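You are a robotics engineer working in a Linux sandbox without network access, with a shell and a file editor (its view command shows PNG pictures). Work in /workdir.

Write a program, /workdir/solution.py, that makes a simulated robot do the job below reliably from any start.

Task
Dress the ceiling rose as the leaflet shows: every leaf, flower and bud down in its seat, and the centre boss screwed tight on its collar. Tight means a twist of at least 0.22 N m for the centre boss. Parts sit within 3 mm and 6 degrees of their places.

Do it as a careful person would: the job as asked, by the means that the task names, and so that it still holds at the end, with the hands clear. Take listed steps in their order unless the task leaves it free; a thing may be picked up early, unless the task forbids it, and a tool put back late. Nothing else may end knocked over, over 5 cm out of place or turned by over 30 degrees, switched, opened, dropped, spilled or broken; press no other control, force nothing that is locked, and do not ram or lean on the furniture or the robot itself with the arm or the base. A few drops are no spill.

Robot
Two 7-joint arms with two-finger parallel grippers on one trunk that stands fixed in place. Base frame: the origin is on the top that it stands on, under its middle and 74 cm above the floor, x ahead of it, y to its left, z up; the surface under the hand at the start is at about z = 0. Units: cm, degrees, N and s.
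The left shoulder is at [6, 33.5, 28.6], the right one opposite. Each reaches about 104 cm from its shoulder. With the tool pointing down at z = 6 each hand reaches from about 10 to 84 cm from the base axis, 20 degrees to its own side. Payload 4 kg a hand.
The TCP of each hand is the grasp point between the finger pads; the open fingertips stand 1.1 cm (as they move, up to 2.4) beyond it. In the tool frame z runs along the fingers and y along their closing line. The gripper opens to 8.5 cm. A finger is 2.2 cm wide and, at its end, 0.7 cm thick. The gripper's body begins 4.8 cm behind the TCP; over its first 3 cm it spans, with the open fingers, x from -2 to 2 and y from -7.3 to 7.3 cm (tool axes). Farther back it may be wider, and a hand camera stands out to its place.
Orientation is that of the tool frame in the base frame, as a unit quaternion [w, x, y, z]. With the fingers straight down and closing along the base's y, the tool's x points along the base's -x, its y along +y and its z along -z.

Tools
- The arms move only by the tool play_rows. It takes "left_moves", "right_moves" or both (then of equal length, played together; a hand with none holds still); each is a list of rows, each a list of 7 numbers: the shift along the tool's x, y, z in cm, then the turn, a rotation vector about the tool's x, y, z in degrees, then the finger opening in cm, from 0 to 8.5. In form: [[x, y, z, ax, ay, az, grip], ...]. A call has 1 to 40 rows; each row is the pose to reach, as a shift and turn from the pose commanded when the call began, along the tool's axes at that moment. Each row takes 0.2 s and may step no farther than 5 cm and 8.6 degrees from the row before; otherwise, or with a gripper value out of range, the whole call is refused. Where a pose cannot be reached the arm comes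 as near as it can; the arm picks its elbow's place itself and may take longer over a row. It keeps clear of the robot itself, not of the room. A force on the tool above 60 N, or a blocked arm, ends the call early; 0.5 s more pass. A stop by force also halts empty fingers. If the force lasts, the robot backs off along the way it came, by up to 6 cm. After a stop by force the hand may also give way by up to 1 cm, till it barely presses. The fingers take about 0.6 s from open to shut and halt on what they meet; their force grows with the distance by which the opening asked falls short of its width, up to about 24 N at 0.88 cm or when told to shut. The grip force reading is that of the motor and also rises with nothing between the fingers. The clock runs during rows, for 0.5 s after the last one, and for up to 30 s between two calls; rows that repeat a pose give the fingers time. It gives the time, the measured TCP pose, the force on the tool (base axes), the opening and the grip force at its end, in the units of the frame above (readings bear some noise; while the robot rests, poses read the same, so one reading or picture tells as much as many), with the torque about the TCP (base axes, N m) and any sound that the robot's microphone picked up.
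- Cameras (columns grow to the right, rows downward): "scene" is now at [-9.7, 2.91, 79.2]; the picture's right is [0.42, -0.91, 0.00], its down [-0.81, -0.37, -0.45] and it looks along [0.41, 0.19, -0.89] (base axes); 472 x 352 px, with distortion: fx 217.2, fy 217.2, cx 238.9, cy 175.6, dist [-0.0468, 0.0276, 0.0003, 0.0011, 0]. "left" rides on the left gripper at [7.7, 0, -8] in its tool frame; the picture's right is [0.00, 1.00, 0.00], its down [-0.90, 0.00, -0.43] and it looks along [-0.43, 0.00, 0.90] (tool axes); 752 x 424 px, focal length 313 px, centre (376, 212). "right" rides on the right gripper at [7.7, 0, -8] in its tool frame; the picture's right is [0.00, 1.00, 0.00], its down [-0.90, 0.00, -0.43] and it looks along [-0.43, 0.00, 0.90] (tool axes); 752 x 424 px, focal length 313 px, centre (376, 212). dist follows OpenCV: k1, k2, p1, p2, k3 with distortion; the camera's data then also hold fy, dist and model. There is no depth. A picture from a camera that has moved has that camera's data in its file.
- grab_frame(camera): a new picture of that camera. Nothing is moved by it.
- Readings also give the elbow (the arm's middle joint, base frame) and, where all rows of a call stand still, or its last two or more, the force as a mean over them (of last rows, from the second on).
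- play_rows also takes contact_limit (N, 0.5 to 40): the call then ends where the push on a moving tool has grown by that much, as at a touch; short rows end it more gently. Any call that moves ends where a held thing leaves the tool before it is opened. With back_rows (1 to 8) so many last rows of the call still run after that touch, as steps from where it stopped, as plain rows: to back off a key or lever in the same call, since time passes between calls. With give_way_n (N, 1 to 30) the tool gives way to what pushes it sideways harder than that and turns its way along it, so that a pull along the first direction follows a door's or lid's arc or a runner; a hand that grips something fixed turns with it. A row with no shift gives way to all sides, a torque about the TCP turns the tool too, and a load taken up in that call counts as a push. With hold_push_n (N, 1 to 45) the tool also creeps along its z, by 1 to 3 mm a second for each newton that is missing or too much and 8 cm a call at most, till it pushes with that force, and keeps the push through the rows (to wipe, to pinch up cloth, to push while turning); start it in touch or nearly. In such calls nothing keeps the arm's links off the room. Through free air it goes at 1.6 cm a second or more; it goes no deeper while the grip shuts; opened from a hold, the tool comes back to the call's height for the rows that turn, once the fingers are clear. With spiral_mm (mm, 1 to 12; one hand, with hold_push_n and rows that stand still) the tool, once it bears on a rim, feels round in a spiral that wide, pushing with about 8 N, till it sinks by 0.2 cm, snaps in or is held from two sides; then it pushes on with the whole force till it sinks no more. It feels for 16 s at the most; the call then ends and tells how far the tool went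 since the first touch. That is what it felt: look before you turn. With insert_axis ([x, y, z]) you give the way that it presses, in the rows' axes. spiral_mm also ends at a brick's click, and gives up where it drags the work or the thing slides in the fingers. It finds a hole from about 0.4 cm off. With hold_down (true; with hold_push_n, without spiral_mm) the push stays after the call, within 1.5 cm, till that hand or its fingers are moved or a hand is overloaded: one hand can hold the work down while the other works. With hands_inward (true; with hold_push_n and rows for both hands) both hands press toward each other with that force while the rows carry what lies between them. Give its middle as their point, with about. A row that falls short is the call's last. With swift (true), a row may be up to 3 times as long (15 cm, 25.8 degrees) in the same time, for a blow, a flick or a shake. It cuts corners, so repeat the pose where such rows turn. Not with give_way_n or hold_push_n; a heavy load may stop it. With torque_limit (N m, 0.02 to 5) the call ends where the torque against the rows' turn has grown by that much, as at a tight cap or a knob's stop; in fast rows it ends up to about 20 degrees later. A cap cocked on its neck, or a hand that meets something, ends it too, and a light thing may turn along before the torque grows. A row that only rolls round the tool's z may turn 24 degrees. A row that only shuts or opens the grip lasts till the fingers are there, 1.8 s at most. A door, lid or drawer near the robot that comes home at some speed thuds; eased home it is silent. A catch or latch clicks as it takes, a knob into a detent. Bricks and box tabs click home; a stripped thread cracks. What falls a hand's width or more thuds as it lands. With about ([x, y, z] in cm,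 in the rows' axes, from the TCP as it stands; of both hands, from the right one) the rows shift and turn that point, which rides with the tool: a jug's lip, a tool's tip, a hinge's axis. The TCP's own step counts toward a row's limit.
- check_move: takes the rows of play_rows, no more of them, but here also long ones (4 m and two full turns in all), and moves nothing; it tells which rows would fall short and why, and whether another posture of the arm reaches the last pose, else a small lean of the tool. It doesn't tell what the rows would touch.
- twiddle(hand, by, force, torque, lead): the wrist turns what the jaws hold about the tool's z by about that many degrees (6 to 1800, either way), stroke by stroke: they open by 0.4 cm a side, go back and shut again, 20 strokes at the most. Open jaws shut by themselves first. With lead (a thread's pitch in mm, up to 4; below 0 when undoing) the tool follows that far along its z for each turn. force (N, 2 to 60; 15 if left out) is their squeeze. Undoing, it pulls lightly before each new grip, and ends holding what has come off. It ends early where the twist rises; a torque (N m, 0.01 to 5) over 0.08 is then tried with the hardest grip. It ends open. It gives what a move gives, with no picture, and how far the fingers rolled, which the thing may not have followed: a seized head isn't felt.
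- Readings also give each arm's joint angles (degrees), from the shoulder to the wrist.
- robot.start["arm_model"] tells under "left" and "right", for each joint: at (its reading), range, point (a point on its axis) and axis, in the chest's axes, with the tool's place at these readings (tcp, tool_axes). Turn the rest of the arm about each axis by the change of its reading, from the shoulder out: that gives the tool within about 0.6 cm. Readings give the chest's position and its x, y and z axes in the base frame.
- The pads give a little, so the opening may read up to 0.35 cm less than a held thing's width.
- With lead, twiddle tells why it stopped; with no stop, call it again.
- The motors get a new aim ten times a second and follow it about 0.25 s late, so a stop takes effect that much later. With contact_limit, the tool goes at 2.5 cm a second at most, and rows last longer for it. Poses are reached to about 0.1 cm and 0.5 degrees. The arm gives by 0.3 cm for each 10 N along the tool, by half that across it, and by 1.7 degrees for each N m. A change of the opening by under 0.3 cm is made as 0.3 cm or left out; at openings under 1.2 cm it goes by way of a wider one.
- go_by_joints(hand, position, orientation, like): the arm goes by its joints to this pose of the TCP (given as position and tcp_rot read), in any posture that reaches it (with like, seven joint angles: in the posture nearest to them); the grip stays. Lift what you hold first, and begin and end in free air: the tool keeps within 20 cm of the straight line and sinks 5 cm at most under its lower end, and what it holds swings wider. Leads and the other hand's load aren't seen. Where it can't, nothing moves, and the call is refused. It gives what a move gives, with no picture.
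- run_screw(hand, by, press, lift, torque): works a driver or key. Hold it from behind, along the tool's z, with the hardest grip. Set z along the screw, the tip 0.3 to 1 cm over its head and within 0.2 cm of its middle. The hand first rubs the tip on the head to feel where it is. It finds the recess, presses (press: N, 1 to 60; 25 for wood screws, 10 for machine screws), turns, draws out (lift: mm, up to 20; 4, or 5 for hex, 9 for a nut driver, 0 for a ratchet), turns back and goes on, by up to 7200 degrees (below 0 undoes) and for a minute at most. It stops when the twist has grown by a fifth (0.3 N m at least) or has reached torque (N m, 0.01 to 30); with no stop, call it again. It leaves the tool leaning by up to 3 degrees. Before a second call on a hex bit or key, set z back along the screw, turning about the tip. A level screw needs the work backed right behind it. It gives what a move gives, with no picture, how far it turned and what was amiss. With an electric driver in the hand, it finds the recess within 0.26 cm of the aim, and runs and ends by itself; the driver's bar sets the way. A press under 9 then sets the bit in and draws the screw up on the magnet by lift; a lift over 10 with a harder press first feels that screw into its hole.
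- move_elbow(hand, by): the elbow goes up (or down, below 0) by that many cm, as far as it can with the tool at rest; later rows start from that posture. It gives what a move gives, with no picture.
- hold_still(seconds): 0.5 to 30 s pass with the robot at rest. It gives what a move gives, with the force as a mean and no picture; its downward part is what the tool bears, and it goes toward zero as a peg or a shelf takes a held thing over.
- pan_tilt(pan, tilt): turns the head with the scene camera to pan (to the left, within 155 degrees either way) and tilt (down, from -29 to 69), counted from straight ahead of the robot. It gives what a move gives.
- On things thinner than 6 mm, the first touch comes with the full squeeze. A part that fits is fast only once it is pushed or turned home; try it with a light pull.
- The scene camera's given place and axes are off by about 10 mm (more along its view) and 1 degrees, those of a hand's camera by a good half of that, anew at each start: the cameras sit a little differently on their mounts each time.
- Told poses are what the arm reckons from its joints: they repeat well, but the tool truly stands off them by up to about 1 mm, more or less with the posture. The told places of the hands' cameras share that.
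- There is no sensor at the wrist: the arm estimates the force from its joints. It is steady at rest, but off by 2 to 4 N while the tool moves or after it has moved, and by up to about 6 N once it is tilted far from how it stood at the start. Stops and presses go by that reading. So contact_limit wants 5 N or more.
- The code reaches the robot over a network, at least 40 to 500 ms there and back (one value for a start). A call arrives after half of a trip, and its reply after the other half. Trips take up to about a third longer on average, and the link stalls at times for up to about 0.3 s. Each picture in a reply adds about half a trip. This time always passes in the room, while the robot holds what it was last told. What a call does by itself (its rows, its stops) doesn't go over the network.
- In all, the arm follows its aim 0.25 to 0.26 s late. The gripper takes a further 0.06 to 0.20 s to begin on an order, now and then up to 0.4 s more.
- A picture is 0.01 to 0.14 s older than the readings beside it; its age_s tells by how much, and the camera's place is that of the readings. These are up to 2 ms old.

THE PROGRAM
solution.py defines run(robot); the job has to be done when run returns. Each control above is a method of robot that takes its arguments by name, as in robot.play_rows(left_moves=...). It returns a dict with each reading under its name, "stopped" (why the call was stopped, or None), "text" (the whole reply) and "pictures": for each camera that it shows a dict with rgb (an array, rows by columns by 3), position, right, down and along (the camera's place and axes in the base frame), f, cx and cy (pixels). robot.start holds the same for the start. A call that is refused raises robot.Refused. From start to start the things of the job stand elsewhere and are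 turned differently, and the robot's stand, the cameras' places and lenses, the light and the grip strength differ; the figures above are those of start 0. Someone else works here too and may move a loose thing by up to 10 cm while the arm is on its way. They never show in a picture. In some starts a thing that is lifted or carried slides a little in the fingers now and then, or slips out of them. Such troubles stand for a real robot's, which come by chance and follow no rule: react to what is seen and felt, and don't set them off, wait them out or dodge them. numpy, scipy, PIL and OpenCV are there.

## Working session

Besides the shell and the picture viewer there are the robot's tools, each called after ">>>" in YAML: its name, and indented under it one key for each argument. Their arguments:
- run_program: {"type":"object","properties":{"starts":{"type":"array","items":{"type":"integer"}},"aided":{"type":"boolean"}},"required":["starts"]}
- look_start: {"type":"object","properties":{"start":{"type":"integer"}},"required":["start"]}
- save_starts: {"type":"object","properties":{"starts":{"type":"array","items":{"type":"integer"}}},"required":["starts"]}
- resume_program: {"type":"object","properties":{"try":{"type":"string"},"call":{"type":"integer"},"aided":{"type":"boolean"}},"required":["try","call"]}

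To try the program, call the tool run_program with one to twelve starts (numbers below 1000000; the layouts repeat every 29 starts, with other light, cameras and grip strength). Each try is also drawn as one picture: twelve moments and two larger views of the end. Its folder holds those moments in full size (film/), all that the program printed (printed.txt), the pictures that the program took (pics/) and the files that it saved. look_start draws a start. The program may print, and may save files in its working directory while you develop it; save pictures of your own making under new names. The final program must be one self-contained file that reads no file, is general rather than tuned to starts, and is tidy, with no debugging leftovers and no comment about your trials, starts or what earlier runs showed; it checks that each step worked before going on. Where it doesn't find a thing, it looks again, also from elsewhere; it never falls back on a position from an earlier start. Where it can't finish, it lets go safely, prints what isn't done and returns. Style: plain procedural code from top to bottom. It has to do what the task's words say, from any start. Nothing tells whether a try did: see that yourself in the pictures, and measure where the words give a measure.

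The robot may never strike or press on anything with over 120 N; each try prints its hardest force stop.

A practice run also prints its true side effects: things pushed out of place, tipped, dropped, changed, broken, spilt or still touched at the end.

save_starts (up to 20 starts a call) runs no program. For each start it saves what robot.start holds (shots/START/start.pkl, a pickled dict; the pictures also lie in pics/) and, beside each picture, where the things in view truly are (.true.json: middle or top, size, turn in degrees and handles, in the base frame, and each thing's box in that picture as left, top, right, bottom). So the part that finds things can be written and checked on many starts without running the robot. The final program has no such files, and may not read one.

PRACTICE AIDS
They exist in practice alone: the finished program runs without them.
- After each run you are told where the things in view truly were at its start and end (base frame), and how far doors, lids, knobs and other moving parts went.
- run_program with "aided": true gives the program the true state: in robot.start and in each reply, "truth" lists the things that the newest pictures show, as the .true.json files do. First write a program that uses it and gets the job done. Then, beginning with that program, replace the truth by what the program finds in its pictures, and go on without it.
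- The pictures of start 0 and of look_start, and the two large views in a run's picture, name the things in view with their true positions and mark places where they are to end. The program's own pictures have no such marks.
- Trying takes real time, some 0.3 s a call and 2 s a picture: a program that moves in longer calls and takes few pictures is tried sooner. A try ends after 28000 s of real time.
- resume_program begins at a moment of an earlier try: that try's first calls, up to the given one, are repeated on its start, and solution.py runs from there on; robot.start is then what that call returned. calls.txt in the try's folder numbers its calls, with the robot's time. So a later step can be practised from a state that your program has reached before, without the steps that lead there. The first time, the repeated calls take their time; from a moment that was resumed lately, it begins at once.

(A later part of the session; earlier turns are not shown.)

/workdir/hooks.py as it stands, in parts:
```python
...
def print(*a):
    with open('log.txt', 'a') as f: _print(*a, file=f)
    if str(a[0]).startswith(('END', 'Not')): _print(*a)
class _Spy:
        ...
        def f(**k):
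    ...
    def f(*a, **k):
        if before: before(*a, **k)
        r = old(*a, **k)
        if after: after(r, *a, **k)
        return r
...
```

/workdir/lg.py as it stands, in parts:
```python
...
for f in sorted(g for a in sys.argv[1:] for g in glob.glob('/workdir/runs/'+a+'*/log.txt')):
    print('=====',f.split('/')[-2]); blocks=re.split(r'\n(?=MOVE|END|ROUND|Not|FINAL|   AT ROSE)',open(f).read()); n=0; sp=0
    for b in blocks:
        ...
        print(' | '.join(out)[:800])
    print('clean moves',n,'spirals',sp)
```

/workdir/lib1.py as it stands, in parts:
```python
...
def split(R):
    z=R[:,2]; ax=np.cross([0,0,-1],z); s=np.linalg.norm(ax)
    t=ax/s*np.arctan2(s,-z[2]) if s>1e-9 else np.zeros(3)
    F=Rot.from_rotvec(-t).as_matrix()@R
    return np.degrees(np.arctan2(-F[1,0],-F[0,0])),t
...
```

>>> run_program:
  starts: [0,1,2,3,4,5,6,7,8,12,15,20]
  aided: true

```text
start 0: the program ran to its end; ended at 1921 s after 1156 calls; force stops 0; side effects: none; picture: runs/020_start0/film.png
truly, at the start (base frame, cm): plaster leaf middle [15.3, 74.7, 1.0], turned -109.0 degrees; plaster flower middle [10.1, -7.2, 1.0], turned -94.0 degrees; plaster bud middle [11.3, 23.7, 1.3], turned -71.0 degrees; plaster leaf middle [49.8, 60.9, 1.0], turned 27.0 degrees; plaster flower middle [21.5, -11.4, 1.0], turned -136.0 degrees; plaster bud middle [42.6, -0.3, 1.3], turned 156.0 degrees; plaster flower middle [39.0, 7.9, 1.0], turned 13.0 degrees; plaster bud middle [5.6, 6.6, 1.3], turned -16.0 degrees; plaster leaf middle [22.0, 44.5, 1.0], turned 20.0 degrees; plaster flower middle [21.9, 0.1, 1.0], turned 145.0 degrees; plaster bud middle [3.9, -15.3, 1.3], turned -123.0 degrees; plaster leaf middle [0.4, 45.4, 1.0], turned -89.0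 degrees; plaster flower middle [10.1, 12.7, 1.0], turned -86.0 degrees; plaster bud middle [25.6, -5.1, 1.3], turned 178.0 degrees; plaster flower middle [36.5, 1.1, 1.0], turned 145.0 degrees; plaster bud middle [19.9, -16.5, 1.3], turned 69.0 degrees
truly, at the end (base frame, cm): plaster leaf middle [36.7, 29.5, 3.6], turned 30.0 degrees; plaster flower middle [23.5, 34.5, 3.6], turned -53.0 degrees; plaster bud middle [25.9, 30.5, 3.9], turned -146.0 degrees; plaster leaf middle [36.9, 20.4, 3.6], turned -31.0 degrees; plaster flower middle [34.5, 34.5, 3.6], turned -104.0 degrees; plaster bud middle [32.2, 30.6, 3.9], turned 163.0 degrees; plaster leaf middle [29.0, 15.9, 3.6], turned -89.0 degrees; plaster flower middle [18.1, 24.9, 3.6], turned -18.0 degrees; plaster bud middle [22.6, 25.0, 3.9], turned 155.0 degrees; plaster leaf middle [29.0, 34.1, 3.6], turned 90.0 degrees; plaster flower middle [34.6, 15.4, 3.6], turned -145.0 degrees; plaster bud middle [25.8, 19.5, 3.9], turned 127.0 degrees; plaster leaf middle [21.3, 20.5, 3.6], turned -149.0 degrees; plaster flower middle [23.5, 15.6, 3.6], turned -137.0 degrees; plaster bud middle [35.4, 25.0, 3.9], turned -103.0 degrees; plaster leaf middle [21.2, 29.4, 3.6], turned 150.0 degrees
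END 1154 132 1921.1 seated 20 cpu 47

start 1: the program ran to its end; ended at 1579 s after 919 calls; force stops 0; side effects: none; picture: runs/020_start1/film.png
truly, at the start (base frame, cm): plaster leaf middle [5.4, 20.3, 1.0], turned 37.0 degrees; plaster flower middle [35.6, -15.3, 1.0], turned -120.0 degrees; plaster bud middle [50.0, -24.7, 1.3], turned -149.0 degrees; plaster leaf middle [49.5, 43.8, 1.0], turned 0.0 degrees; plaster flower middle [13.0, -4.6, 1.0], turned 65.0 degrees; plaster bud middle [40.7, -11.5, 1.3], turned -80.0 degrees; plaster leaf middle [24.3, 36.8, 1.0], turned 102.0 degrees; plaster flower middle [38.0, -33.4, 1.0], turned 101.0 degrees; plaster bud middle [43.3, -19.4, 1.3], turned -93.0 degrees; plaster leaf middle [35.9, 32.7, 1.0], turned 122.0 degrees; plaster flower middle [46.6, -9.4, 1.0], turned -10.0 degrees; plaster bud middle [18.8, -8.4, 1.3], turned 98.0 degrees; plaster flower middle [21.4, -18.9, 1.0], turned -1.0 degrees; plaster bud middle [32.1, -24.6, 1.3], turned 58.0 degrees; plaster flower middle [15.4, -27.9, 1.0], turned 100.0 degrees; plaster bud middle [29.8, -38.8, 1.3], turned -47.0 degrees
truly, at the end (base frame, cm): plaster leaf middle [41.9, 14.5, 3.6], turned 30.0 degrees; plaster flower middle [39.5, 0.4, 3.6], turned -108.0 degrees; plaster bud middle [40.5, 10.0, 3.9], turned -99.0 degrees; plaster leaf middle [34.0, 0.9, 3.6], turned -90.0 degrees; plaster flower middle [28.6, 19.6, 3.6], turned 56.0 degrees; plaster bud middle [37.2, 15.5, 3.9], turned -66.0 degrees; plaster leaf middle [41.8, 5.5, 3.6], turned -30.0 degrees; plaster flower middle [28.5, 0.5, 3.6], turned 85.0 degrees; plaster bud middle [30.8, 4.4, 3.9], turned -5.0 degrees; plaster leaf middle [34.0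, 18.9, 3.6], turned 90.0 degrees; plaster flower middle [23.0, 9.9, 3.6], turned -25.0 degrees; plaster bud middle [27.6, 10.0, 3.9], turned 169.0 degrees; plaster leaf middle [26.2, 5.4, 3.6], turned -150.0 degrees; plaster flower middle [45.0, 9.9, 3.6], turned -40.0 degrees; plaster bud middle [37.2, 4.4, 3.9], turned -161.0 degrees; plaster leaf middle [26.2, 14.6, 3.6], turned 150.0 degrees
END 919 119 1578.8 seated 20 cpu 39

start 2: the program ran to its end; ended at 2016 s after 1091 calls; force stops 0; side effects: none; picture: runs/020_start2/film.png
truly, at the start (base frame, cm): plaster leaf middle [44.1, 14.4, 1.0], turned -148.0 degrees; plaster flower middle [44.1, -29.1, 1.0], turned -118.0 degrees; plaster bud middle [51.5, -37.7, 1.3], turned -36.0 degrees; plaster leaf middle [19.3, 10.5, 1.0], turned -149.0 degrees; plaster flower middle [44.3, -45.8, 1.0], turned -63.0 degrees; plaster bud middle [15.7, -14.7, 1.3], turned 169.0 degrees; plaster leaf middle [4.0, 24.1, 1.0], turned 5.0 degrees; plaster bud middle [50.2, -46.1, 1.3], turned -1.0 degrees; plaster leaf middle [33.2, 9.2, 1.0], turned 107.0 degrees; plaster flower middle [38.1, -30.4, 1.0], turned -165.0 degrees; plaster bud middle [42.3, -39.4, 1.3], turned -53.0 degrees; plaster leaf middle [25.8, 22.5, 1.0], turned -178.0 degrees; plaster flower middle [28.8, -40.9, 1.0], turned -77.0 degrees; plaster leaf middle [52.4, 32.6, 1.0], turned -61.0 degrees; plaster flower middle [25.0, -50.2, 1.0], turned 124.0 degrees; plaster bud middle [10.7, -20.1, 1.3], turned 160.0 degrees
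truly, at the end (base frame, cm): plaster leaf middle [26.2, -5.5, 3.6], turned 150.0 degrees; plaster flower middle [44.1, -29.1, 1.0], turned -118.0 degrees; plaster leaf middle [34.1, -19.0, 3.6], turned -90.0 degrees; plaster flower middle [44.3, -45.8, 1.0], turned -63.0 degrees; plaster bud middle [37.2, -4.5, 3.9], turned -134.0 degrees; plaster leaf middle [4.0, 24.1, 1.0], turned 5.0 degrees; plaster flower middle [13.7, -54.7, 1.0], turned 156.0 degrees; plaster bud middle [27.6, -10.1, 3.9], turned 6.0 degrees; plaster leaf middle [26.2, -14.5, 3.6], turned -150.0 degrees; plaster flower middle [38.1, -30.4, 1.0], turned -165.0 degrees; plaster bud middle [37.2, -15.6, 3.9], turned -12.0 degrees; plaster leaf middle [41.8, -14.6, 3.6], turned -30.0 degrees; plaster flower middle [28.8, -40.9, 1.0], turned -77.0 degrees; plaster bud middle [30.7, -15.6, 3.9], turned 39.0 degrees; plaster leaf middle [34.0, -0.9, 3.6], turned 90.0 degrees; plaster flower middle [25.0, -50.2, 1.0], turned 124.0 degrees
Not finished: a leaf could not be brought to its seat. Still empty: leaf 1, flower 1, flower 2, flower 3, flower 4, flower 5, flower 6
END 1091 143 2016.1 seated 13 cpu 54

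start 3: the program ran to its end; ended at 1894 s after 940 calls; force stops 0; side effects: none; picture: runs/020_start3/film.png
truly, at the start (base frame, cm): plaster leaf middle [18.4, 37.1, 1.0], turned -71.0 degrees; plaster flower middle [14.8, -5.3, 1.0], turned 93.0 degrees; plaster bud middle [15.3, -21.1, 1.3], turned 118.0 degrees; plaster leaf middle [27.3, 39.8, 1.0], turned -159.0 degrees; plaster flower middle [39.7, -21.0, 1.0], turned 68.0 degrees; plaster bud middle [4.7, -18.6, 1.3], turned -92.0 degrees; plaster flower middle [13.7, 1.2, 1.0], turned 144.0 degrees; plaster bud middle [44.2, -31.9, 1.3], turned 118.0 degrees; plaster leaf middle [42.9, 45.4, 1.0], turned -5.0 degrees; plaster flower middle [21.3, -22.1, 1.0], turned 149.0 degrees; plaster bud middle [49.3, -17.0, 1.3], turned 101.0 degrees; plaster leaf middle [30.2, 55.4, 1.0], turned -42.0 degrees; plaster flower middle [28.1, -8.1, 1.0], turned -38.0 degrees; plaster bud middle [46.7, -21.2, 1.3], turned 19.0 degrees; plaster leaf middle [54.9, 43.7, 1.0], turned -68.0 degrees; plaster flower middle [54.7, -21.7, 1.0], turned 119.0 degrees
truly, at the end (base frame, cm): plaster leaf middle [34.1, 18.9, 3.6], turned 90.0 degrees; plaster flower middle [28.6, 19.6, 3.6], turned 88.0 degrees; plaster bud middle [37.1, 4.5, 3.9], turned 73.0 degrees; plaster leaf middle [34.0, 1.0, 3.6], turned -89.0 degrees; plaster flower middle [39.5, 19.4, 3.6], turned 95.0 degrees; plaster bud middle [40.5, 10.0, 3.9], turned -121.0 degrees; plaster leaf middle [26.2, 14.4, 3.6], turned 150.0 degrees; plaster flower middle [23.0, 10.1, 3.6], turned 35.0 degrees; plaster bud middle [30.9, 15.6, 3.9], turned 110.0 degrees; plaster leaf middle [41.7, 5.5, 3.6], turned -30.0 degrees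; plaster flower middle [39.6, 0.5, 3.6], turned 124.0 degrees; plaster bud middle [27.7, 10.0, 3.9], turned -108.0 degrees; plaster leaf middle [41.8, 14.4, 3.6], turned 30.0 degrees; plaster flower middle [28.6, 0.4, 3.6], turned -7.0 degrees; plaster bud middle [37.2, 15.5, 3.9], turned 38.0 degrees; plaster leaf middle [26.3, 5.5, 3.6], turned -150.0 degrees
END 940 119 1893.3 seated 20 cpu 40

start 4: the program ran to its end; ended at 1943 s after 1046 calls; force stops 0; side effects: none; picture: runs/020_start4/film.png
truly, at the start (base frame, cm): plaster leaf middle [43.7, 31.3, 1.0], turned -76.0 degrees; plaster flower middle [43.3, -46.3, 1.0], turned 104.0 degrees; plaster bud middle [33.7, -31.1, 1.3], turned -137.0 degrees; plaster leaf middle [45.9, 45.6, 1.0], turned -97.0 degrees; plaster flower middle [33.9, -24.3, 1.0], turned -164.0 degrees; plaster leaf middle [18.4, 40.9, 1.0], turned 81.0 degrees; plaster flower middle [26.1, -25.4, 1.0], turned 152.0 degrees; plaster bud middle [13.3, -28.4, 1.3], turned -104.0 degrees; plaster leaf middle [32.8, 20.4, 1.0], turned 56.0 degrees; plaster flower middle [13.0, 4.7, 1.0], turned 76.0 degrees; plaster bud middle [39.4, -17.1, 1.3], turned -117.0 degrees; plaster leaf middle [14.3, 20.1, 1.0], turned -169.0 degrees; plaster flower middle [12.3, -2.6, 1.0], turned 117.0 degrees; plaster leaf middle [58.4, 23.7, 1.0], turned 72.0 degrees; plaster flower middle [47.9, -33.0, 1.0], turned 127.0 degrees; plaster bud middle [30.4, -39.6, 1.3], turned 11.0 degrees
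truly, at the end (base frame, cm): plaster leaf middle [34.0, 9.0, 3.6], turned 90.0 degrees; plaster flower middle [39.5, 9.6, 3.6], turned -137.0 degrees; plaster bud middle [30.8, -5.6, 3.9], turned -169.0 degrees; plaster leaf middle [26.3, -4.5, 3.6], turned -150.0 degrees; plaster flower middle [39.5, -9.5, 3.6], turned -161.0 degrees; plaster bud middle [40.4, 0.1, 3.9], turned -51.0 degrees; plaster leaf middle [26.2, 4.6, 3.6], turned 151.0 degrees; plaster flower middle [28.5, 9.5, 3.6], turned -67.0 degrees; plaster bud middle [27.7, 0.0, 3.9], turned -38.0 degrees; plaster leaf middle [41.9, 4.5, 3.6], turned 30.0 degrees; plaster flower middle [22.9, 0.1, 3.6], turned -150.0 degrees; plaster bud middle [30.9, 5.5, 3.9], turned -70.0 degrees; plaster leaf middle [41.8, -4.4, 3.6], turned -30.0 degrees; plaster flower middle [28.6, -9.5, 3.6], turned 98.0 degrees; plaster bud middle [37.3, 5.5, 3.9], turned -57.0 degrees; plaster leaf middle [34.0, -9.0, 3.6], turned -91.0 degrees
END 1046 132 1943.2 seated 20 cpu 45

start 5: the program ran to its end; ended at 1723 s after 1000 calls; force stops 0; side effects: none; picture: runs/020_start5/film.png
truly, at the start (base frame, cm): plaster leaf middle [41.0, 52.1, 1.0], turned 175.0 degrees; plaster flower middle [9.8, 22.6, 1.0], turned 9.0 degrees; plaster bud middle [21.7, -12.6, 1.3], turned -49.0 degrees; plaster leaf middle [36.3, 42.3, 1.0], turned 150.0 degrees; plaster flower middle [14.3, 10.6, 1.0], turned 144.0 degrees; plaster bud middle [42.8, -2.6, 1.3], turned -97.0 degrees; plaster leaf middle [44.7, 43.1, 1.0], turned -91.0 degrees; plaster flower middle [50.9, -12.9, 1.0], turned -3.0 degrees; plaster bud middle [23.3, -0.3, 1.3], turned 37.0 degrees; plaster flower middle [37.5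, -8.5, 1.0], turned 20.0 degrees; plaster bud middle [34.2, 1.3, 1.3], turned -55.0 degrees; plaster leaf middle [26.1, 46.9, 1.0], turned -94.0 degrees; plaster flower middle [13.1, -17.5, 1.0], turned -104.0 degrees; plaster bud middle [7.3, 6.5, 1.3], turned -17.0 degrees; plaster leaf middle [44.5, 59.8, 1.0], turned -39.0 degrees; plaster flower middle [52.6, -1.3, 1.0], turned 150.0 degrees
truly, at the end (base frame, cm): plaster leaf middle [41.9, 24.5, 3.6], turned 30.0 degrees; plaster flower middle [45.0, 19.9, 3.6], turned 158.0 degrees; plaster bud middle [40.4, 20.0, 3.9], turned -9.0 degrees; plaster leaf middle [34.0, 11.0, 3.6], turned -90.0 degrees; plaster flower middle [28.5, 29.4, 3.6], turned 142.0 degrees; plaster bud middle [37.2, 25.5, 3.9], turned -142.0 degrees; plaster leaf middle [26.3, 24.4, 3.6], turned 150.0 degrees; plaster flower middle [28.5, 10.4, 3.6], turned 106.0 degrees; plaster bud middle [30.8, 25.5, 3.9], turned -158.0 degrees; plaster leaf middle [34.1, 28.9, 3.6], turned 90.0 degrees; plaster flower middle [39.4, 10.4, 3.6], turned 61.0 degrees; plaster leaf middle [26.2, 15.5, 3.6], turned -150.0 degrees; plaster flower middle [39.5, 29.5, 3.6], turned -141.0 degrees; plaster bud middle [27.5, 19.9, 3.9], turned 138.0 degrees; plaster leaf middle [41.8, 15.5, 3.6], turned -29.0 degrees; plaster flower middle [22.9, 20.0, 3.6], turned 80.0 degrees
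END 1000 122 1722.8 seated 20 cpu 39

start 6: the program ran to its end; ended at 1891 s after 1009 calls; force stops 0; side effects: none; picture: runs/020_start6/film.png
truly, at the start (base frame, cm): plaster leaf middle [14.0, -18.8, 1.0], turned 60.0 degrees; plaster bud middle [51.3, -52.4, 1.3], turned -136.0 degrees; plaster leaf middle [12.8, 6.2, 1.0], turned -163.0 degrees; plaster bud middle [16.8, -29.3, 1.3], turned -30.0 degrees; plaster leaf middle [29.6, 11.1, 1.0], turned -75.0 degrees; plaster flower middle [28.8, -46.2, 1.0], turned 5.0 degrees; plaster bud middle [51.6, -17.7, 1.3], turned -166.0 degrees; plaster leaf middle [14.4, 19.5, 1.0], turned -42.0 degrees; plaster flower middle [21.7, -43.8, 1.0], turned 113.0 degrees; plaster bud middle [41.3, -35.8, 1.3], turned 154.0 degrees; plaster leaf middle [39.8, 26.7, 1.0], turned 105.0 degrees; plaster flower middle [33.2, -33.7, 1.0], turned -70.0 degrees; plaster bud middle [22.4, -27.8, 1.3], turned 88.0 degrees; plaster leaf middle [56.0, 31.2, 1.0], turned -71.0 degrees; plaster flower middle [50.3, -33.0, 1.0], turned -152.0 degrees; plaster bud middle [31.0, -28.6, 1.3], turned -58.0 degrees
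truly, at the end (base frame, cm): plaster leaf middle [41.9, -14.6, 3.6], turned -30.0 degrees; plaster flower middle [28.4, -19.5, 3.6], turned 153.0 degrees; plaster bud middle [40.5, -10.1, 3.9], turned -52.0 degrees; plaster leaf middle [26.2, -14.5, 3.6], turned -151.0 degrees; plaster flower middle [28.6, -0.4, 3.6], turned 29.0 degrees; plaster bud middle [27.5, -10.0, 3.9], turned 168.0 degrees; plaster leaf middle [34.0, -19.0, 3.6], turned -90.0 degrees; plaster flower middle [39.5, -0.4, 3.6], turned -167.0 degrees; plaster bud middle [30.7, -15.6, 3.9], turned -104.0 degrees; plaster leaf middle [41.8, -5.6, 3.6], turned 30.0 degrees; plaster flower middle [23.0, -9.9, 3.6], turned -154.0 degrees; plaster bud middle [37.3, -15.5, 3.9], turned 120.0 degrees; plaster leaf middle [34.1, -1.0, 3.6], turned 90.0 degrees; plaster flower middle [45.1, -10.0, 3.6], turned 15.0 degrees; plaster bud middle [30.8, -4.5, 3.9], turned 133.0 degrees; plaster leaf middle [26.2, -5.6, 3.6], turned 150.0 degrees
END 1009 124 1890.6 seated 20 cpu 41

start 7: the program ran to its end; ended at 1464 s after 913 calls; force stops 0; side effects: none; picture: runs/020_start7/film.png
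truly, at the start (base frame, cm): plaster leaf middle [5.2, 15.0, 1.0], turned -130.0 degrees; plaster flower middle [31.2, -33.2, 1.0], turned 25.0 degrees; plaster bud middle [24.1, -38.0, 1.3], turned -42.0 degrees; plaster leaf middle [23.9, 12.0, 1.0], turned -131.0 degrees; plaster flower middle [39.0, -39.5, 1.0], turned -165.0 degrees; plaster bud middle [53.5, -23.4, 1.3], turned -166.0 degrees; plaster leaf middle [26.2, 34.9, 1.0], turned -38.0 degrees; plaster flower middle [40.5, -52.9, 1.0], turned -141.0 degrees; plaster bud middle [36.0, -45.6, 1.3], turned 4.0 degrees; plaster leaf middle [38.4, 35.5, 1.0], turned -166.0 degrees; plaster flower middle [17.6, -30.3, 1.0], turned -4.0 degrees; plaster bud middle [51.0, -41.7, 1.3], turned 116.0 degrees; plaster leaf middle [49.8, 16.1, 1.0], turned -60.0 degrees; plaster bud middle [37.7, -29.6, 1.3], turned 116.0 degrees; plaster leaf middle [40.1, 14.0, 1.0], turned 95.0 degrees; plaster flower middle [51.5, -33.8, 1.0], turned -88.0 degrees
truly, at the end (base frame, cm): plaster leaf middle [26.2, -14.5, 3.6], turned -151.0 degrees; plaster flower middle [39.5, -19.5, 3.6], turned 88.0 degrees; plaster bud middle [30.9, -15.5, 3.9], turned 99.0 degrees; plaster leaf middle [41.7, -14.5, 3.6], turned -30.0 degrees; plaster flower middle [39.4, -0.5, 3.6], turned -34.0 degrees; plaster bud middle [30.7, -4.5, 3.9], turned 150.0 degrees; plaster leaf middle [33.9, -19.0, 3.6], turned -91.0 degrees; plaster flower middle [45.0, -10.0, 3.6], turned -22.0 degrees; plaster bud middle [40.4, -9.9, 3.9], turned 129.0 degrees; plaster leaf middle [26.2, -5.5, 3.6], turned 150.0 degrees; plaster flower middle [22.9, -9.9, 3.6], turned 4.0 degrees; plaster bud middle [37.1, -15.6, 3.9], turned -75.0 degrees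; plaster leaf middle [41.9, -5.5, 3.6], turned 30.0 degrees; plaster flower middle [28.4, -19.5, 3.6], turned -163.0 degrees; plaster bud middle [37.2, -4.4, 3.9], turned 152.0 degrees; plaster leaf middle [34.1, -0.9, 3.6], turned 91.0 degrees
END 913 118 1463.8 seated 20 cpu 41

start 8: the program ran to its end; ended at 1520 s after 954 calls; force stops 0; side effects: none; picture: runs/020_start8/film.png
truly, at the start (base frame, cm): plaster leaf middle [21.6, 50.6, 1.0], turned -60.0 degrees; plaster flower middle [38.0, -32.8, 1.0], turned -130.0 degrees; plaster bud middle [33.5, -19.3, 1.3], turned -53.0 degrees; plaster leaf middle [16.3, 33.0, 1.0], turned 180.0 degrees; plaster flower middle [50.9, -36.0, 1.0], turned 112.0 degrees; plaster leaf middle [49.0, 24.8, 1.0], turned 52.0 degrees; plaster flower middle [51.9, -24.2, 1.0], turned 93.0 degrees; plaster bud middle [43.0, -23.1, 1.3], turned -23.0 degrees; plaster leaf middle [27.5, 21.3, 1.0], turned 52.0 degrees; plaster bud middle [42.4, -39.7, 1.3], turned -3.0 degrees; plaster leaf middle [39.0, 22.9, 1.0], turned 58.0 degrees; plaster flower middle [36.5, -24.4, 1.0], turned -170.0 degrees; plaster leaf middle [28.5, 31.6, 1.0], turned -126.0 degrees; plaster flower middle [27.4, -37.1, 1.0], turned -150.0 degrees; plaster bud middle [52.3, -14.4, 1.3], turned -32.0 degrees; fluted collar middle [6.0, 16.7, 0.7], turned -110.0 degrees
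truly, at the end (base frame, cm): plaster leaf middle [34.0, 8.9, 3.6], turned 90.0 degrees; plaster flower middle [44.9, 0.0, 3.6], turned -109.0 degrees; plaster bud middle [30.8, -5.6, 3.9], turned -93.0 degrees; plaster leaf middle [41.7, -4.5, 3.6], turned -30.0 degrees; plaster flower middle [39.4, 9.5, 3.6], turned 178.0 degrees; plaster bud middle [27.7, 0.0, 3.9], turned -63.0 degrees; plaster leaf middle [26.3, -4.5, 3.6], turned -150.0 degrees; plaster flower middle [28.6, 9.5, 3.6], turned 118.0 degrees; plaster bud middle [37.2, -5.6, 3.9], turned -51.0 degrees; plaster leaf middle [26.3, 4.5, 3.6], turned 150.0 degrees; plaster flower middle [39.6, -9.6, 3.6], turned -165.0 degrees; plaster bud middle [40.3, 0.0, 3.9], turned 61.0 degrees; plaster leaf middle [41.9, 4.5, 3.6], turned 30.0 degrees; plaster flower middle [28.5, -9.6, 3.6], turned 180.0 degrees; plaster bud middle [30.9, 5.5, 3.9], turned 69.0 degrees; plaster leaf middle [33.9, -9.0, 3.6], turned -90.0 degrees
END 954 124 1519.5 seated 20 cpu 43

start 12: the program ran to its end; ended at 2650 s after 1609 calls; force stops 0; side effects: none; picture: runs/020_start12/film.png
truly, at the start (base frame, cm): plaster leaf middle [31.0, 67.1, 1.0], turned -51.0 degrees; plaster flower middle [-1.9, -11.0, 1.0], turned 31.0 degrees; plaster bud middle [16.6, -0.3, 1.3], turned 78.0 degrees; plaster leaf middle [-3.4, 41.7, 1.0], turned -140.0 degrees; plaster flower middle [9.1, -16.6, 1.0], turned 133.0 degrees; plaster bud middle [33.7, 0.0, 1.3], turned -30.0 degrees; plaster leaf middle [-3.7, 56.2, 1.0], turned -25.0 degrees; plaster flower middle [42.0, -12.5, 1.0], turned -156.0 degrees; plaster bud middle [5.9, 15.5, 1.3], turned -11.0 degrees; plaster leaf middle [23.5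, 38.3, 1.0], turned 10.0 degrees; plaster flower middle [15.2, -29.9, 1.0], turned 154.0 degrees; plaster bud middle [23.2, 1.5, 1.3], turned -46.0 degrees; plaster leaf middle [34.1, 40.5, 1.0], turned 23.0 degrees; plaster flower middle [28.8, -7.9, 1.0], turned -72.0 degrees; plaster bud middle [44.2, -6.7, 1.3], turned -77.0 degrees; plaster leaf middle [31.7, 54.1, 1.0], turned 26.0 degrees
truly, at the end (base frame, cm): plaster leaf middle [31.9, 15.5, 3.6], turned -30.0 degrees; plaster flower middle [13.0, 20.1, 3.6], turned 20.0 degrees; plaster bud middle [20.8, 14.5, 3.9], turned 96.0 degrees; plaster leaf middle [16.2, 24.4, 3.6], turned 150.0 degrees; plaster flower middle [29.4, 10.5, 3.6], turned 140.0 degrees; plaster bud middle [30.4, 20.0, 3.9], turned -85.0 degrees; plaster leaf middle [16.2, 15.5, 3.6], turned -149.0 degrees; plaster flower middle [34.9, 20.0, 3.6], turned -169.0 degrees; plaster bud middle [20.8, 25.5, 3.9], turned -86.0 degrees; plaster leaf middle [23.9, 29.0, 3.6], turned 90.0 degrees; plaster flower middle [18.5, 10.4, 3.6], turned -118.0 degrees; plaster bud middle [17.6, 20.0, 3.9], turned -148.0 degrees; plaster leaf middle [31.8, 24.5, 3.6], turned 30.0 degrees; plaster flower middle [29.5, 29.5, 3.6], turned -43.0 degrees; plaster bud middle [27.2, 25.6, 3.9], turned 100.0 degrees; plaster leaf middle [24.0, 10.9, 3.6], turned -90.0 degrees
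Not finished: a flower could not be brought to its seat. Still empty: flower 3
END 1609 199 2649.6 seated 19 cpu 66

start 15: the program ran to its end; ended at 2709 s after 1481 calls; force stops 0; side effects: none; picture: runs/020_start15/film.png
truly, at the start (base frame, cm): plaster leaf middle [15.0, 36.6, 1.0], turned -101.0 degrees; plaster flower middle [26.9, -9.0, 1.0], turned 17.0 degrees; plaster bud middle [35.4, -4.2, 1.3], turned -86.0 degrees; plaster leaf middle [-5.4, 20.9, 1.0], turned 85.0 degrees; plaster flower middle [24.4, -19.8, 1.0], turned 77.0 degrees; plaster bud middle [-1.9, 11.0, 1.3], turned 126.0 degrees; plaster leaf middle [29.3, 42.0, 1.0], turned -131.0 degrees; plaster flower middle [18.8, -15.6, 1.0], turned -174.0 degrees; plaster bud middle [44.2, -16.6, 1.3], turned -147.0 degrees; plaster flower middle [36.5, 1.2, 1.0], turned 110.0 degrees; plaster bud middle [6.9, -7.5, 1.3], turned -71.0 degrees; plaster leaf middle [0.9, 64.8, 1.0], turned 84.0 degrees; plaster flower middle [0.3, -18.9, 1.0], turned -180.0 degrees; plaster leaf middle [-6.7, 39.7, 1.0], turned -32.0 degrees; plaster flower middle [17.1, -3.4, 1.0], turned 89.0 degrees; plaster bud middle [27.7, -4.2, 1.3], turned 19.0 degrees
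truly, at the end (base frame, cm): plaster leaf middle [11.2, 19.4, 3.6], turned 150.0 degrees; plaster flower middle [24.5, 5.4, 3.6], turned 41.0 degrees; plaster bud middle [15.8, 9.4, 3.9], turned -95.0 degrees; plaster leaf middle [19.0, 24.1, 3.6], turned 90.0 degrees; plaster flower middle [30.1, 15.0, 3.6], turned 81.0 degrees; plaster bud middle [12.6, 14.9, 3.9], turned 86.0 degrees; plaster leaf middle [26.8, 19.5, 3.6], turned 30.0 degrees; plaster flower middle [8.0, 14.9, 3.6], turned 72.0 degrees; plaster bud middle [22.3, 20.6, 3.9], turned -100.0 degrees; plaster leaf middle [19.0, 5.9, 3.6], turned -90.0 degrees; plaster flower middle [24.5, 24.5, 3.6], turned -120.0 degrees; plaster bud middle [15.8, 20.5, 3.9], turned 171.0 degrees; plaster leaf middle [26.8, 10.6, 3.6], turned -30.0 degrees; plaster flower middle [13.5, 24.4, 3.6], turned 44.0 degrees; plaster bud middle [22.2, 9.4, 3.9], turned -10.0 degrees; plaster leaf middle [11.3, 10.5, 3.6], turned -150.0 degrees
END 1481 148 2708.7 seated 20 cpu 55

start 20: the program ran to its end; ended at 1855 s after 1137 calls; force stops 0; side effects: none; picture: runs/020_start20/film.png
truly, at the start (base frame, cm): plaster leaf middle [6.2, 20.7, 1.0], turned 76.0 degrees; plaster flower middle [50.5, -44.4, 1.0], turned -153.0 degrees; plaster bud middle [48.0, -12.4, 1.3], turned -16.0 degrees; plaster leaf middle [15.3, 6.3, 1.0], turned -40.0 degrees; plaster bud middle [31.0, -44.8, 1.3], turned -169.0 degrees; plaster leaf middle [42.7, 32.7, 1.0], turned 162.0 degrees; plaster flower middle [26.5, -63.4, 1.0], turned 15.0 degrees; plaster bud middle [40.0, -40.3, 1.3], turned 23.0 degrees; plaster leaf middle [2.2, -13.4, 1.0], turned -70.0 degrees; plaster bud middle [34.5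, -36.2, 1.3], turned -69.0 degrees; plaster leaf middle [31.4, 10.0, 1.0], turned -142.0 degrees; plaster flower middle [41.0, -55.6, 1.0], turned 149.0 degrees; plaster bud middle [23.1, -36.9, 1.3], turned 168.0 degrees; plaster leaf middle [22.6, 19.9, 1.0], turned 1.0 degrees; plaster flower middle [41.2, -47.8, 1.0], turned -13.0 degrees; fluted collar middle [43.6, 9.2, 0.7], turned 87.0 degrees
truly, at the end (base frame, cm): plaster leaf middle [21.2, -19.6, 3.6], turned -150.0 degrees; plaster flower middle [34.5, -24.6, 3.6], turned -39.0 degrees; plaster bud middle [32.2, -20.6, 3.9], turned 111.0 degrees; plaster leaf middle [29.0, -6.0, 3.6], turned 89.0 degrees; plaster flower middle [18.0, -15.1, 3.6], turned 70.0 degrees; plaster bud middle [35.5, -15.0, 3.9], turned 170.0 degrees; plaster leaf middle [21.2, -10.6, 3.6], turned 150.0 degrees; plaster flower middle [40.0, -14.9, 3.6], turned 50.0 degrees; plaster bud middle [32.2, -9.6, 3.9], turned 144.0 degrees; plaster leaf middle [28.9, -23.9, 3.6], turned -90.0 degrees; plaster flower middle [23.4, -24.6, 3.6], turned 59.0 degrees; plaster bud middle [25.9, -9.5, 3.9], turned 75.0 degrees; plaster leaf middle [36.8, -19.6, 3.6], turned -29.0 degrees; plaster flower middle [23.5, -5.5, 3.6], turned -147.0 degrees; plaster bud middle [22.5, -15.0, 3.9], turned -84.0 degrees; plaster leaf middle [36.8, -10.6, 3.6], turned 29.0 degrees
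END 1136 128 1854.6 seated 20 cpu 43
```

```bash
cd /workdir; python3 - <<'E'
s=open('lg.py').read()
s=s.replace("        out=[]\n","        if L[0].startswith('MOVE') and len(L)==2 and L[1].startswith('   sink') and float(L[1].split()[1])<0.4: tb+=1; continue\n        if L[0].startswith('ROUND') and 'collar1 boss1 bud6 leaf6 flower6' in L[0] and len(L)==1: continue\n        if L[0].startswith('AT ROSE') and 'seated 20' in L[0] or L[0].startswith('END'): continue\n        out=[]\n").replace("n=0; sp=0","n=0; sp=0; tb=0").replace("'spirals',sp)","'spirals',sp,'by table',tb)").replace("print('=====',f.split('/')[-2]);","print('=====',f.split('/')[-2],end=' ');")
open('lg.py','w').write(s)
E
python3 lg.py 020 | cut -c1-420
```

```text
===== 020_start0   boss [0.54] ['830.0', '564.0', '1.0']
MOVE c343 p48 t660 bud left [42.7 -0.3] pitch0 w1.8 -> 1 s3.2 | sink 0.12 | felt False 0.11 | sink 0.11
MOVE c476 p63 t888 bud right [11.1 23.8] pitch16 w1.8 -> 2 s0.9 | seen bud 0>0 [11.1 23.8] -0.01 1.000 | LOOK ABOUT 486 64 [11.14 23.76  0.  ] | loose 13 seated 7 | PICK FAILED 494 8.52
MOVE c494 p66 t917 bud left [ 1.4 23.3] pitch38 w1.8 -> [ 5. 17.] s2.5 | REFUSED 519 go_by_joints it found no way there; nothing moved | sink 0.01
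MOVE c541 p68 t991 bud right [ 5.  16.9] pitch-16 w1.8 -> 2 s1.2 | REFUSED 542 go_by_joints it found no way there; nothing moved | sink 0.14 | felt True 0.03 | sits True 0.12 1.00 true bud d[-0.09  0.07] z2.6 tilt0
MOVE c596 p72 t1080 leaf left [25.2 65.4] pitch0 w4.0 -> 5 s2.7 | sink 0.22 | felt False 0.02 | sink 0.02
MOVE c873 p99 t1506 leaf right [29.  -7.1] pitch0 w4.0 -> 3 s2.6 | NO LOCAL ROSE | sink 0.05 | felt True 0.05 | sits True 0.11 1.00 true leaf d[-0.1   0.06] z2.6 tilt0
MOVE c911 p103 t1560 flower right [36.7  1.1] pitch0 w3.4 -> 0 s2.8 | NO LOCAL ROSE | sink 0.09 | felt True 0.09 | sits True 0.06 1.00
MOVE c968 p111 t1637 flower right [39.3  7.8] pitch0 w3.4 -> 4 s2.4 | NO LOCAL ROSE | sink 0.26 | felt False 0.00 | sink 0.34
MOVE c1000 p114 t1708 flower right [37.   0.9] pitch0 w3.4 -> 3 s2.7 | NO LOCAL ROSE | sink 0.02 | felt True 0.02 | sits True 0.12 1.00 true flower d[-0.09 -0.09] z2.6 tilt0
MOVE c1030 p118 t1746 flower right [10.1 12.4] pitch0 w3.4 -> 4 s2.1 | NO LOCAL ROSE | sink 0.23 | felt True 0.02 | NO LOCAL ROSE | sits True 0.09 1.00 true flower d[-0.2   0.22] z2.6 tilt0
MOVE c1104 p126 t1852 flower left [10.1 -7.3] pitch16 w3.4 -> 2 s1.0 | NO LOCAL ROSE | sink 0.04 | felt True 0.04 | sits True 0.12 1.00 true flower d[-0.05 -0.  ] z2.6 tilt0
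clean moves 13 spirals 1 by table 3
===== 020_start1   boss [0.53] ['750.0', '630.0', '1.0']
MOVE c751 p97 t1323 flower right [46.8 -9.2] pitch0 w3.4 -> 3 s2.7 | NO LOCAL ROSE | sink 0.04 | felt True 0.04 | sits True 0.04 1.00 true flower d[-0.05 -0.16] z2.6 tilt0
clean moves 18 spirals 0 by table 3
===== 020_start12 TRAVEL FAILED 38 left [20.46 17.9  10.  ] | TRAVEL FAILED 48 left [24.83 24.27 10.  ]
  boss [0.58] ['970.0', '406.0', '2.0']
MOVE c457 p62 t878 bud right [ 5.5 15.7] pitch16 w1.8 -> 2 s1.8 | seen bud 0>0 [ 5.7 15.5] 0.78 0.092 true bud d[0.24 0.03] z0.0 tilt0 | sink -0.01 | felt True -0.01 | sits True 0.11 0.93 true bud d[0.08 0.05] z2.6 tilt0
MOVE c860 p104 t1497 flower left [  8.8 -16.9] pitch8 w3.4 -> 5 s1.4 | sink 0.30 | felt False 0.17 | sink 0.15
MOVE c966 p113 t1682 flower left [20. -4.] pitch0 w3.4 -> 4 s2.3 | NOTE 979 go_by_joints stopped (left hand): the held thing left the tool | LOOK ABOUT 980 115 [19.71  3.22  8.89] | loose 3 seated 17
MOVE c988 p117 t1716 flower left [33.4 -8.8] pitch0 w3.4 -> 4 s2.3 | sink 0.33 | felt False 0.32 | sink 0.32
MOVE c1047 p124 t1819 flower left [ -2.3 -11.1] pitch38 w3.4 -> [20. -4.] s3.1 | seen flower 0>0 [ -2. -11.] 0.73 0.081 true flower d[ 0.06 -0.03] z0.0 tilt0 | sink 0.03
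MOVE c1112 p130 t1915 flower right [-0.6  8.4] pitch30 w3.4 -> [20. -4.] s0.9 | PICK FAILED 1115 4.72
AT ROSE 1230 147 seated 19 strays [] missing []
MOVE c1230 p147 t2090 flower right [-0.4  8.5] pitch30 w3.4 -> [20. -4.] s1.0 | PICK FAILED 1235 4.72
AT ROSE 1347 163 seated 19 strays [] missing []
MOVE c1347 p163 t2256 flower right [-0.5  8.4] pitch30 w3.4 -> [20. -4.] s0.9 | PICK FAILED 1351 4.72
AT ROSE 1464 180 seated 19 strays [] missing []
MOVE c1464 p180 t2423 flower right [-0.4  8.5] pitch30 w3.4 -> [20. -4.] s1.1 | PICK FAILED 1468 4.72
AT ROSE 1592 198 seated 19 strays [] missing []
MOVE c1592 p198 t2620 flower right [-0.5  8.3] pitch-30 w3.4 -> [20. -4.] s0.7 | PICK FAILED 1597 4.72
Not finished: a flower could not be brought to its seat. Still empty: flower 3
clean moves 17 spirals 2 by table 6
===== 020_start15 TRAVEL FAILED 40 left [15.2  13.24 10.  ] | TRAVEL FAILED 50 left [21.66 17.49 10.  ]
  boss [0.54] ['870.0', '515.0', '1.0']
MOVE c472 p54 t928 bud right [-9.1 -8. ] pitch16 w1.8 -> 5 s1.8 | LOOK ABOUT 492 56 [-8.95 -7.94  0.  ] | loose 15 seated 5 | PICK FAILED 502 8.53
MOVE c758 p82 t1433 leaf left [19.4 47.8] pitch30 w4.0 -> [31. 47.] s3.3 | sink 0.72
MOVE c820 p88 t1533 leaf left [15.  36.6] pitch45 w4.0 -> [23. 35.] s1.5 | NOTE 839 play_rows stopped in row 4 (left hand): the held thing left the tool | LOOK ABOUT 840 90 [15.16 36.66  6.87] | loose 9 seated 11
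MOVE c980 p100 t1804 leaf right [ 35.  -12.9] pitch0 w4.0 -> 1 s2.6 | NOTE 1008 play_rows stopped in row 5 (right hand): the held thing left the tool | LOOK ABOUT 1009 102 [ 34.65 -12.6    7.12] | loose 8 seated 12
MOVE c1080 p110 t1969 leaf right [23.  35.1] pitch0 w4.0 -> 2 s1.8 | NO LOCAL ROSE | sink 0.12 | felt False 0.01 | sink 0.02
MOVE c1139 p113 t2088 leaf right [23.  35.1] pitch0 w4.0 -> 2 s2.5 | NO LOCAL ROSE | sink 0.13 | felt False 0.03 | sink 0.03
MOVE c1183 p116 t2181 leaf right [23.  35.1] pitch0 w4.0 -> 2 s2.5 | NO LOCAL ROSE | sink 0.12 | felt True 0.12 | sits True 0.06 0.99 true leaf d[-0.07  0.  ] z2.6 tilt0
MOVE c1212 p120 t2227 flower right [26.9 -9. ] pitch0 w3.4 -> 5 s2.5 | NO LOCAL ROSE | sink 0.01 | felt True 0.01 | sits True 0.08 1.00 true flower d[-0.04  0.03] z2.6 tilt0
MOVE c1237 p124 t2266 flower right [36.6  1.3] pitch0 w3.4 -> 1 s2.5 | NO LOCAL ROSE | sink -0.00 | felt True -0.00 | sits True 0.03 1.00 true flower d[-0.07  0.11] z2.6 tilt0
MOVE c1268 p128 t2333 flower right [16.9 -3.4] pitch0 w3.4 -> 4 s2.4 | NO LOCAL ROSE | sink 0.00 | felt True 0.00 | sits True 0.14 1.00
MOVE c1344 p136 t2463 flower right [ 18.7 -15.7] pitch8 w3.4 -> 3 s1.0 | NO LOCAL ROSE | sink 0.03 | felt True 0.03 | NO LOCAL ROSE | sits True 0.08 0.99 true flower d[-0.02 -0.01] z2.6 tilt0
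MOVE c1420 p142 t2595 flower right [ 11.  -12.9] pitch8 w3.4 -> 2 s0.6 | NO LOCAL ROSE | sink 0.06 | felt True 0.06 | NO LOCAL ROSE | sits True 0.10 0.97 true flower d[-0.02 -0.04] z2.6 tilt0
clean moves 13 spirals 0 by table 7
===== 020_start2 MOVE c217 p35 t378 boss1>0 left [42.2 24.2] pitch26 w3.55 -> [46. 26.] s2.7 | sink 0.45
  boss [0.54] ['750.0', '630.0', '1.0']
AT ROSE 723 98 seated 13 strays [] missing []
MOVE c723 p98 t1375 leaf left [ 3.8 24. ] pitch45 w4.0 -> [14. 14.] s0.6 | PICK FAILED 751 5.32
AT ROSE 842 113 seated 13 strays [] missing []
MOVE c842 p113 t1581 leaf left [ 3.7 24. ] pitch45 w4.0 -> [14. 14.] s0.6 | PICK FAILED 872 5.32
AT ROSE 957 128 seated 13 strays [] missing []
MOVE c957 p128 t1774 leaf left [ 3.7 24. ] pitch45 w4.0 -> [14. 14.] s0.6 | NOTE 985 play_rows None {'left hand out of reach, approached as far as the arm can': "row 2 (row 2: the arm would meet the robot's body; short by 2.7 cm and 0.0 degrees)" | PICK FAILED 993 5.32
AT ROSE 1078 143 seated 13 strays [] missing []
MOVE c1078 p143 t1986 leaf left [ 3.8 24.1] pitch45 w4.0 -> [14. 14.] s0.5 | TRAVEL FAILED 1088 left [ 1.29 23.    8.36] | PICK FAILED 1088 5.32
Not finished: a leaf could not be brought to its seat. Still empty: leaf 1, flower 1, flower 2, flower 3, flower 4, flower 5, flower 6
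clean moves 12 spirals 0 by table 0
===== 020_start20   boss [0.55] ['980.0', '399.0', '2.0']
MOVE c555 p71 t951 leaf right [31.1  9.8] pitch0 w4.0 -> 1 s3.3 | sink 0.14 | felt False 0.00 | sink 0.02
MOVE c587 p74 t1020 leaf right [28.9  9. ] pitch0 w4.0 -> 5 s3.3 | NO LOCAL ROSE | sink 0.02 | felt True 0.02 | sits True 0.14 0.98 true leaf d[-0.02  0.03] z2.6 tilt0
MOVE c689 p86 t1172 leaf left [ 6.1 20.7] pitch38 w7.6 -> [17. 13.] s0.8 | PICK FAILED 694 8.51
MOVE c694 p87 t1179 leaf right [  2.1 -13.4] pitch38 w7.6 -> [25.  9.] s1.1 | REFUSED 723 go_by_joints it found no way there; nothing moved | sink 0.03
MOVE c762 p89 t1279 leaf right [24.9  9. ] pitch0 w4.0 -> 4 s2.5 | sink 0.15 | felt False 0.00 | sink 0.01
MOVE c854 p98 t1464 leaf left [24.9  9. ] pitch0 w4.0 -> 3 s2.4 | NO LOCAL ROSE | sink 0.01 | felt True 0.01 | NO LOCAL ROSE | sits True 0.13 1.00 true leaf d[ 0.05 -0.07] z2.6 tilt0
MOVE c944 p106 t1595 flower right [ 41.2 -55.7] pitch0 w3.4 -> 2 s2.7 | NO LOCAL ROSE | sink -0.01 | felt True -0.01 | sits True 0.09 1.00 true flower d[-0.05  0.08] z2.6 tilt0
MOVE c1044 p118 t1730 flower right [ 11.4 -61.5] pitch8 w3.4 -> 3 s1.6 | NO LOCAL ROSE | sink 0.02 | felt True 0.02 | NO LOCAL ROSE | sits True 0.14 1.00 true flower d[ 0.01 -0.03] z2.6 tilt0
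MOVE c1083 p122 t1780 flower right [  6.9 -52.3] pitch16 w3.4 -> 4 s0.9 | NO LOCAL ROSE | sink 0.02 | felt True 0.02 | NO LOCAL ROSE | sits True 0.13 0.94 true flower d[-0.05  0.02] z2.6 tilt0
clean moves 14 spirals 3 by table 3
===== 020_start3   boss [0.51] ['750.0', '631.0', '1.0']
MOVE c477 p65 t1029 leaf left [42.9 45.5] pitch0 w4.0 -> 5 s3.4 | NO LOCAL ROSE | sink 0.04 | felt True 0.04 | sits True 0.05 0.94 true leaf d[-0.21  0.09] z2.6 tilt0
MOVE c510 p69 t1084 leaf left [30.3 55.4] pitch0 w4.0 -> 0 s3.2 | NO LOCAL ROSE | sink 0.04 | felt True 0.04 | sits True 0.10 0.90 true leaf d[-0.11 -0.02] z2.6 tilt0
MOVE c574 p77 t1195 leaf left [27.2 39.8] pitch8 w4.0 -> 4 s2.2 | sink 0.23 | felt True -0.00 | NO LOCAL ROSE | sits True 0.13 0.98 true leaf d[-0.11  0.13] z2.6 tilt0
MOVE c828 p105 t1690 flower right [13.5  1. ] pitch0 w3.4 -> 3 s2.3 | NO LOCAL ROSE | sink -0.02 | felt True -0.02 | sits True 0.09 1.00 true flower d[-0.06  0.11] z2.6 tilt0
MOVE c855 p109 t1742 flower right [14.6 -5.2] pitch0 w3.4 -> 2 s2.3 | NO LOCAL ROSE | sink -0.04 | felt True -0.04 | sits True 0.07 1.00 true flower d[ 0.07 -0.03] z2.6 tilt0
MOVE c883 p113 t1791 flower left [ 21.1 -22. ] pitch0 w3.4 -> 5 s2.0 | NO LOCAL ROSE | sink 0.03 | felt True 0.03 | sits True 0.07 1.00 true flower d[0.03 0.14] z2.6 tilt0 | NO LOCAL ROSE
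clean moves 13 spirals 5 by table 3
===== 020_start4 MOVE c180 p32 t304 collar right [34.2 32.1] pitch0 w5.6 -> 0 s2.7 | NOTE 195 play_rows stopped in row 5 (right hand): the held thing left the tool | LOOK ABOUT 196 34 [34.32 32.03  6.49] | loose 20 seated 0
MOVE c231 p40 t396 boss1>0 left [44.1 22.1] pitch26 w3.55 -> [34. 36.] s1.7 | NOTE 257 go_by_joints stopped (left hand): the held thing left the tool | LOOK ABOUT 258 42 [42.65 16.96  8.11] | loose 19 seated 1
  boss [0.51] ['750.0', '630.0', '1.0']
MOVE c679 p93 t1271 leaf right [13.9 20.1] pitch0 w4.0 -> 5 s2.5 | sink 0.23 | felt False -0.04 | sink -0.06
clean moves 19 spirals 4 by table 4
===== 020_start5   boss [0.54] ['760.0', '604.0', '0.0']
MOVE c544 p71 t991 leaf left [44.6 60. ] pitch0 w4.0 -> 5 s3.3 | NO LOCAL ROSE | sink 0.04 | felt True 0.04 | sits True 0.09 0.97 true leaf d[-0.02 -0.  ] z2.6 tilt0
MOVE c609 p79 t1091 leaf left [19.  55.7] pitch8 w4.0 -> 1 s2.6 | sink 0.19 | felt False -0.00 | sink -0.01
clean moves 18 spirals 1 by table 3
===== 020_start6   boss [0.64, 0.68, 0.72] ['750.0', '630.0', '1.0']
MOVE c405 p56 t828 bud right [ 51.4 -52.3] pitch0 w1.8 -> 3 s3.3 | sink 0.19 | felt False 0.01 | sink 0.00
MOVE c567 p75 t1112 leaf left [ 13.8 -18.7] pitch0 w4.0 -> 3 s3.0 | sink 0.22 | felt False 0.03 | sink 0.05
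MOVE c762 p96 t1489 flower right [ 50.3 -32.5] pitch0 w3.4 -> 5 s2.1 | NO LOCAL ROSE | sink 0.27 | felt True 0.28 | sits True 0.10 1.00 true flower d[-0.18 -0.13] z2.6 tilt0
MOVE c802 p100 t1557 flower right [ 33.  -33.7] pitch8 w3.4 -> 0 s2.2 | NO LOCAL ROSE | sink 0.02 | felt True 0.02 | sits True 0.11 1.00 true flower d[ 0.11 -0.14] z2.6 tilt0
MOVE c895 p112 t1706 flower right [ 21.6 -43.6] pitch16 w3.4 -> 3 s0.9 | NO LOCAL ROSE | sink 0.04 | felt True 0.04 | sits True 0.08 0.97 true flower d[-0.08 -0.07] z2.6 tilt0
MOVE c952 p118 t1799 flower left [ 26. -34.] pitch0 w3.4 -> 4 s1.7 | NO LOCAL ROSE | sink 0.11 | felt True 0.11 | sits True 0.03 1.00 true flower d[-0.07  0.04] z2.6 tilt0
clean moves 15 spirals 3 by table 3
===== 020_start7   boss [0.53] ['750.0', '630.0', '1.0']
MOVE c788 p106 t1288 flower left [ 17.5 -30.4] pitch8 w3.4 -> 3 s1.1 | NO LOCAL ROSE | sink 0.06 | felt True 0.06 | NO LOCAL ROSE | sits True 0.04 1.00 true flower d[-0.05  0.01] z2.6 tilt0
MOVE c830 p110 t1345 flower right [ 14.1 -38.2] pitch38 w3.4 -> [ 26. -34.] s2.7 | seen flower 0>0 [ 14.  -38.4] 0.79 0.079 true flower d[0.2  0.07] z0.0 tilt0 | sink 0.02
MOVE c859 p112 t1388 flower left [ 25.9 -33.9] pitch0 w3.4 -> 4 s1.7 | NO LOCAL ROSE | sink 0.05 | felt True 0.05 | sits True 0.06 1.00 true flower d[-0.09 -0.02] z2.6 tilt0
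clean moves 17 spirals 1 by table 2
===== 020_start8   boss [0.51] ['750.0', '630.0', '1.0']
MOVE c314 p48 t606 bud left [ 21.9 -30.6] pitch0 w1.8 -> 2 s3.4 | LOOK ABOUT 325 50 [ 22.08 -30.48   0.  ] | loose 16 seated 4 | PICK FAILED 334 8.5
MOVE c754 p100 t1242 flower right [ 52.  -24.1] pitch0 w3.4 -> 2 s2.7 | NO LOCAL ROSE | sink 0.06 | felt True 0.06 | sits True 0.11 1.00 true flower d[ 0.22 -0.07] z2.6 tilt0
MOVE c838 p112 t1352 flower right [ 27.1 -37.1] pitch8 w3.4 -> 3 s1.7 | NO LOCAL ROSE | sink 0.04 | felt True 0.04 | NO LOCAL ROSE | sits True 0.08 0.99 true flower d[ 0.01 -0.13] z2.6 tilt0
MOVE c870 p116 t1398 flower right [ 13.6 -43.5] pitch38 w3.4 -> [ 26. -24.] s3.2 | seen flower 0>0 [ 13.6 -43.5] 0.77 0.079 true flower d[ 0.16 -0.03] z0.0 tilt0 | sink 0.01
clean moves 17 spirals 2 by table 3
```

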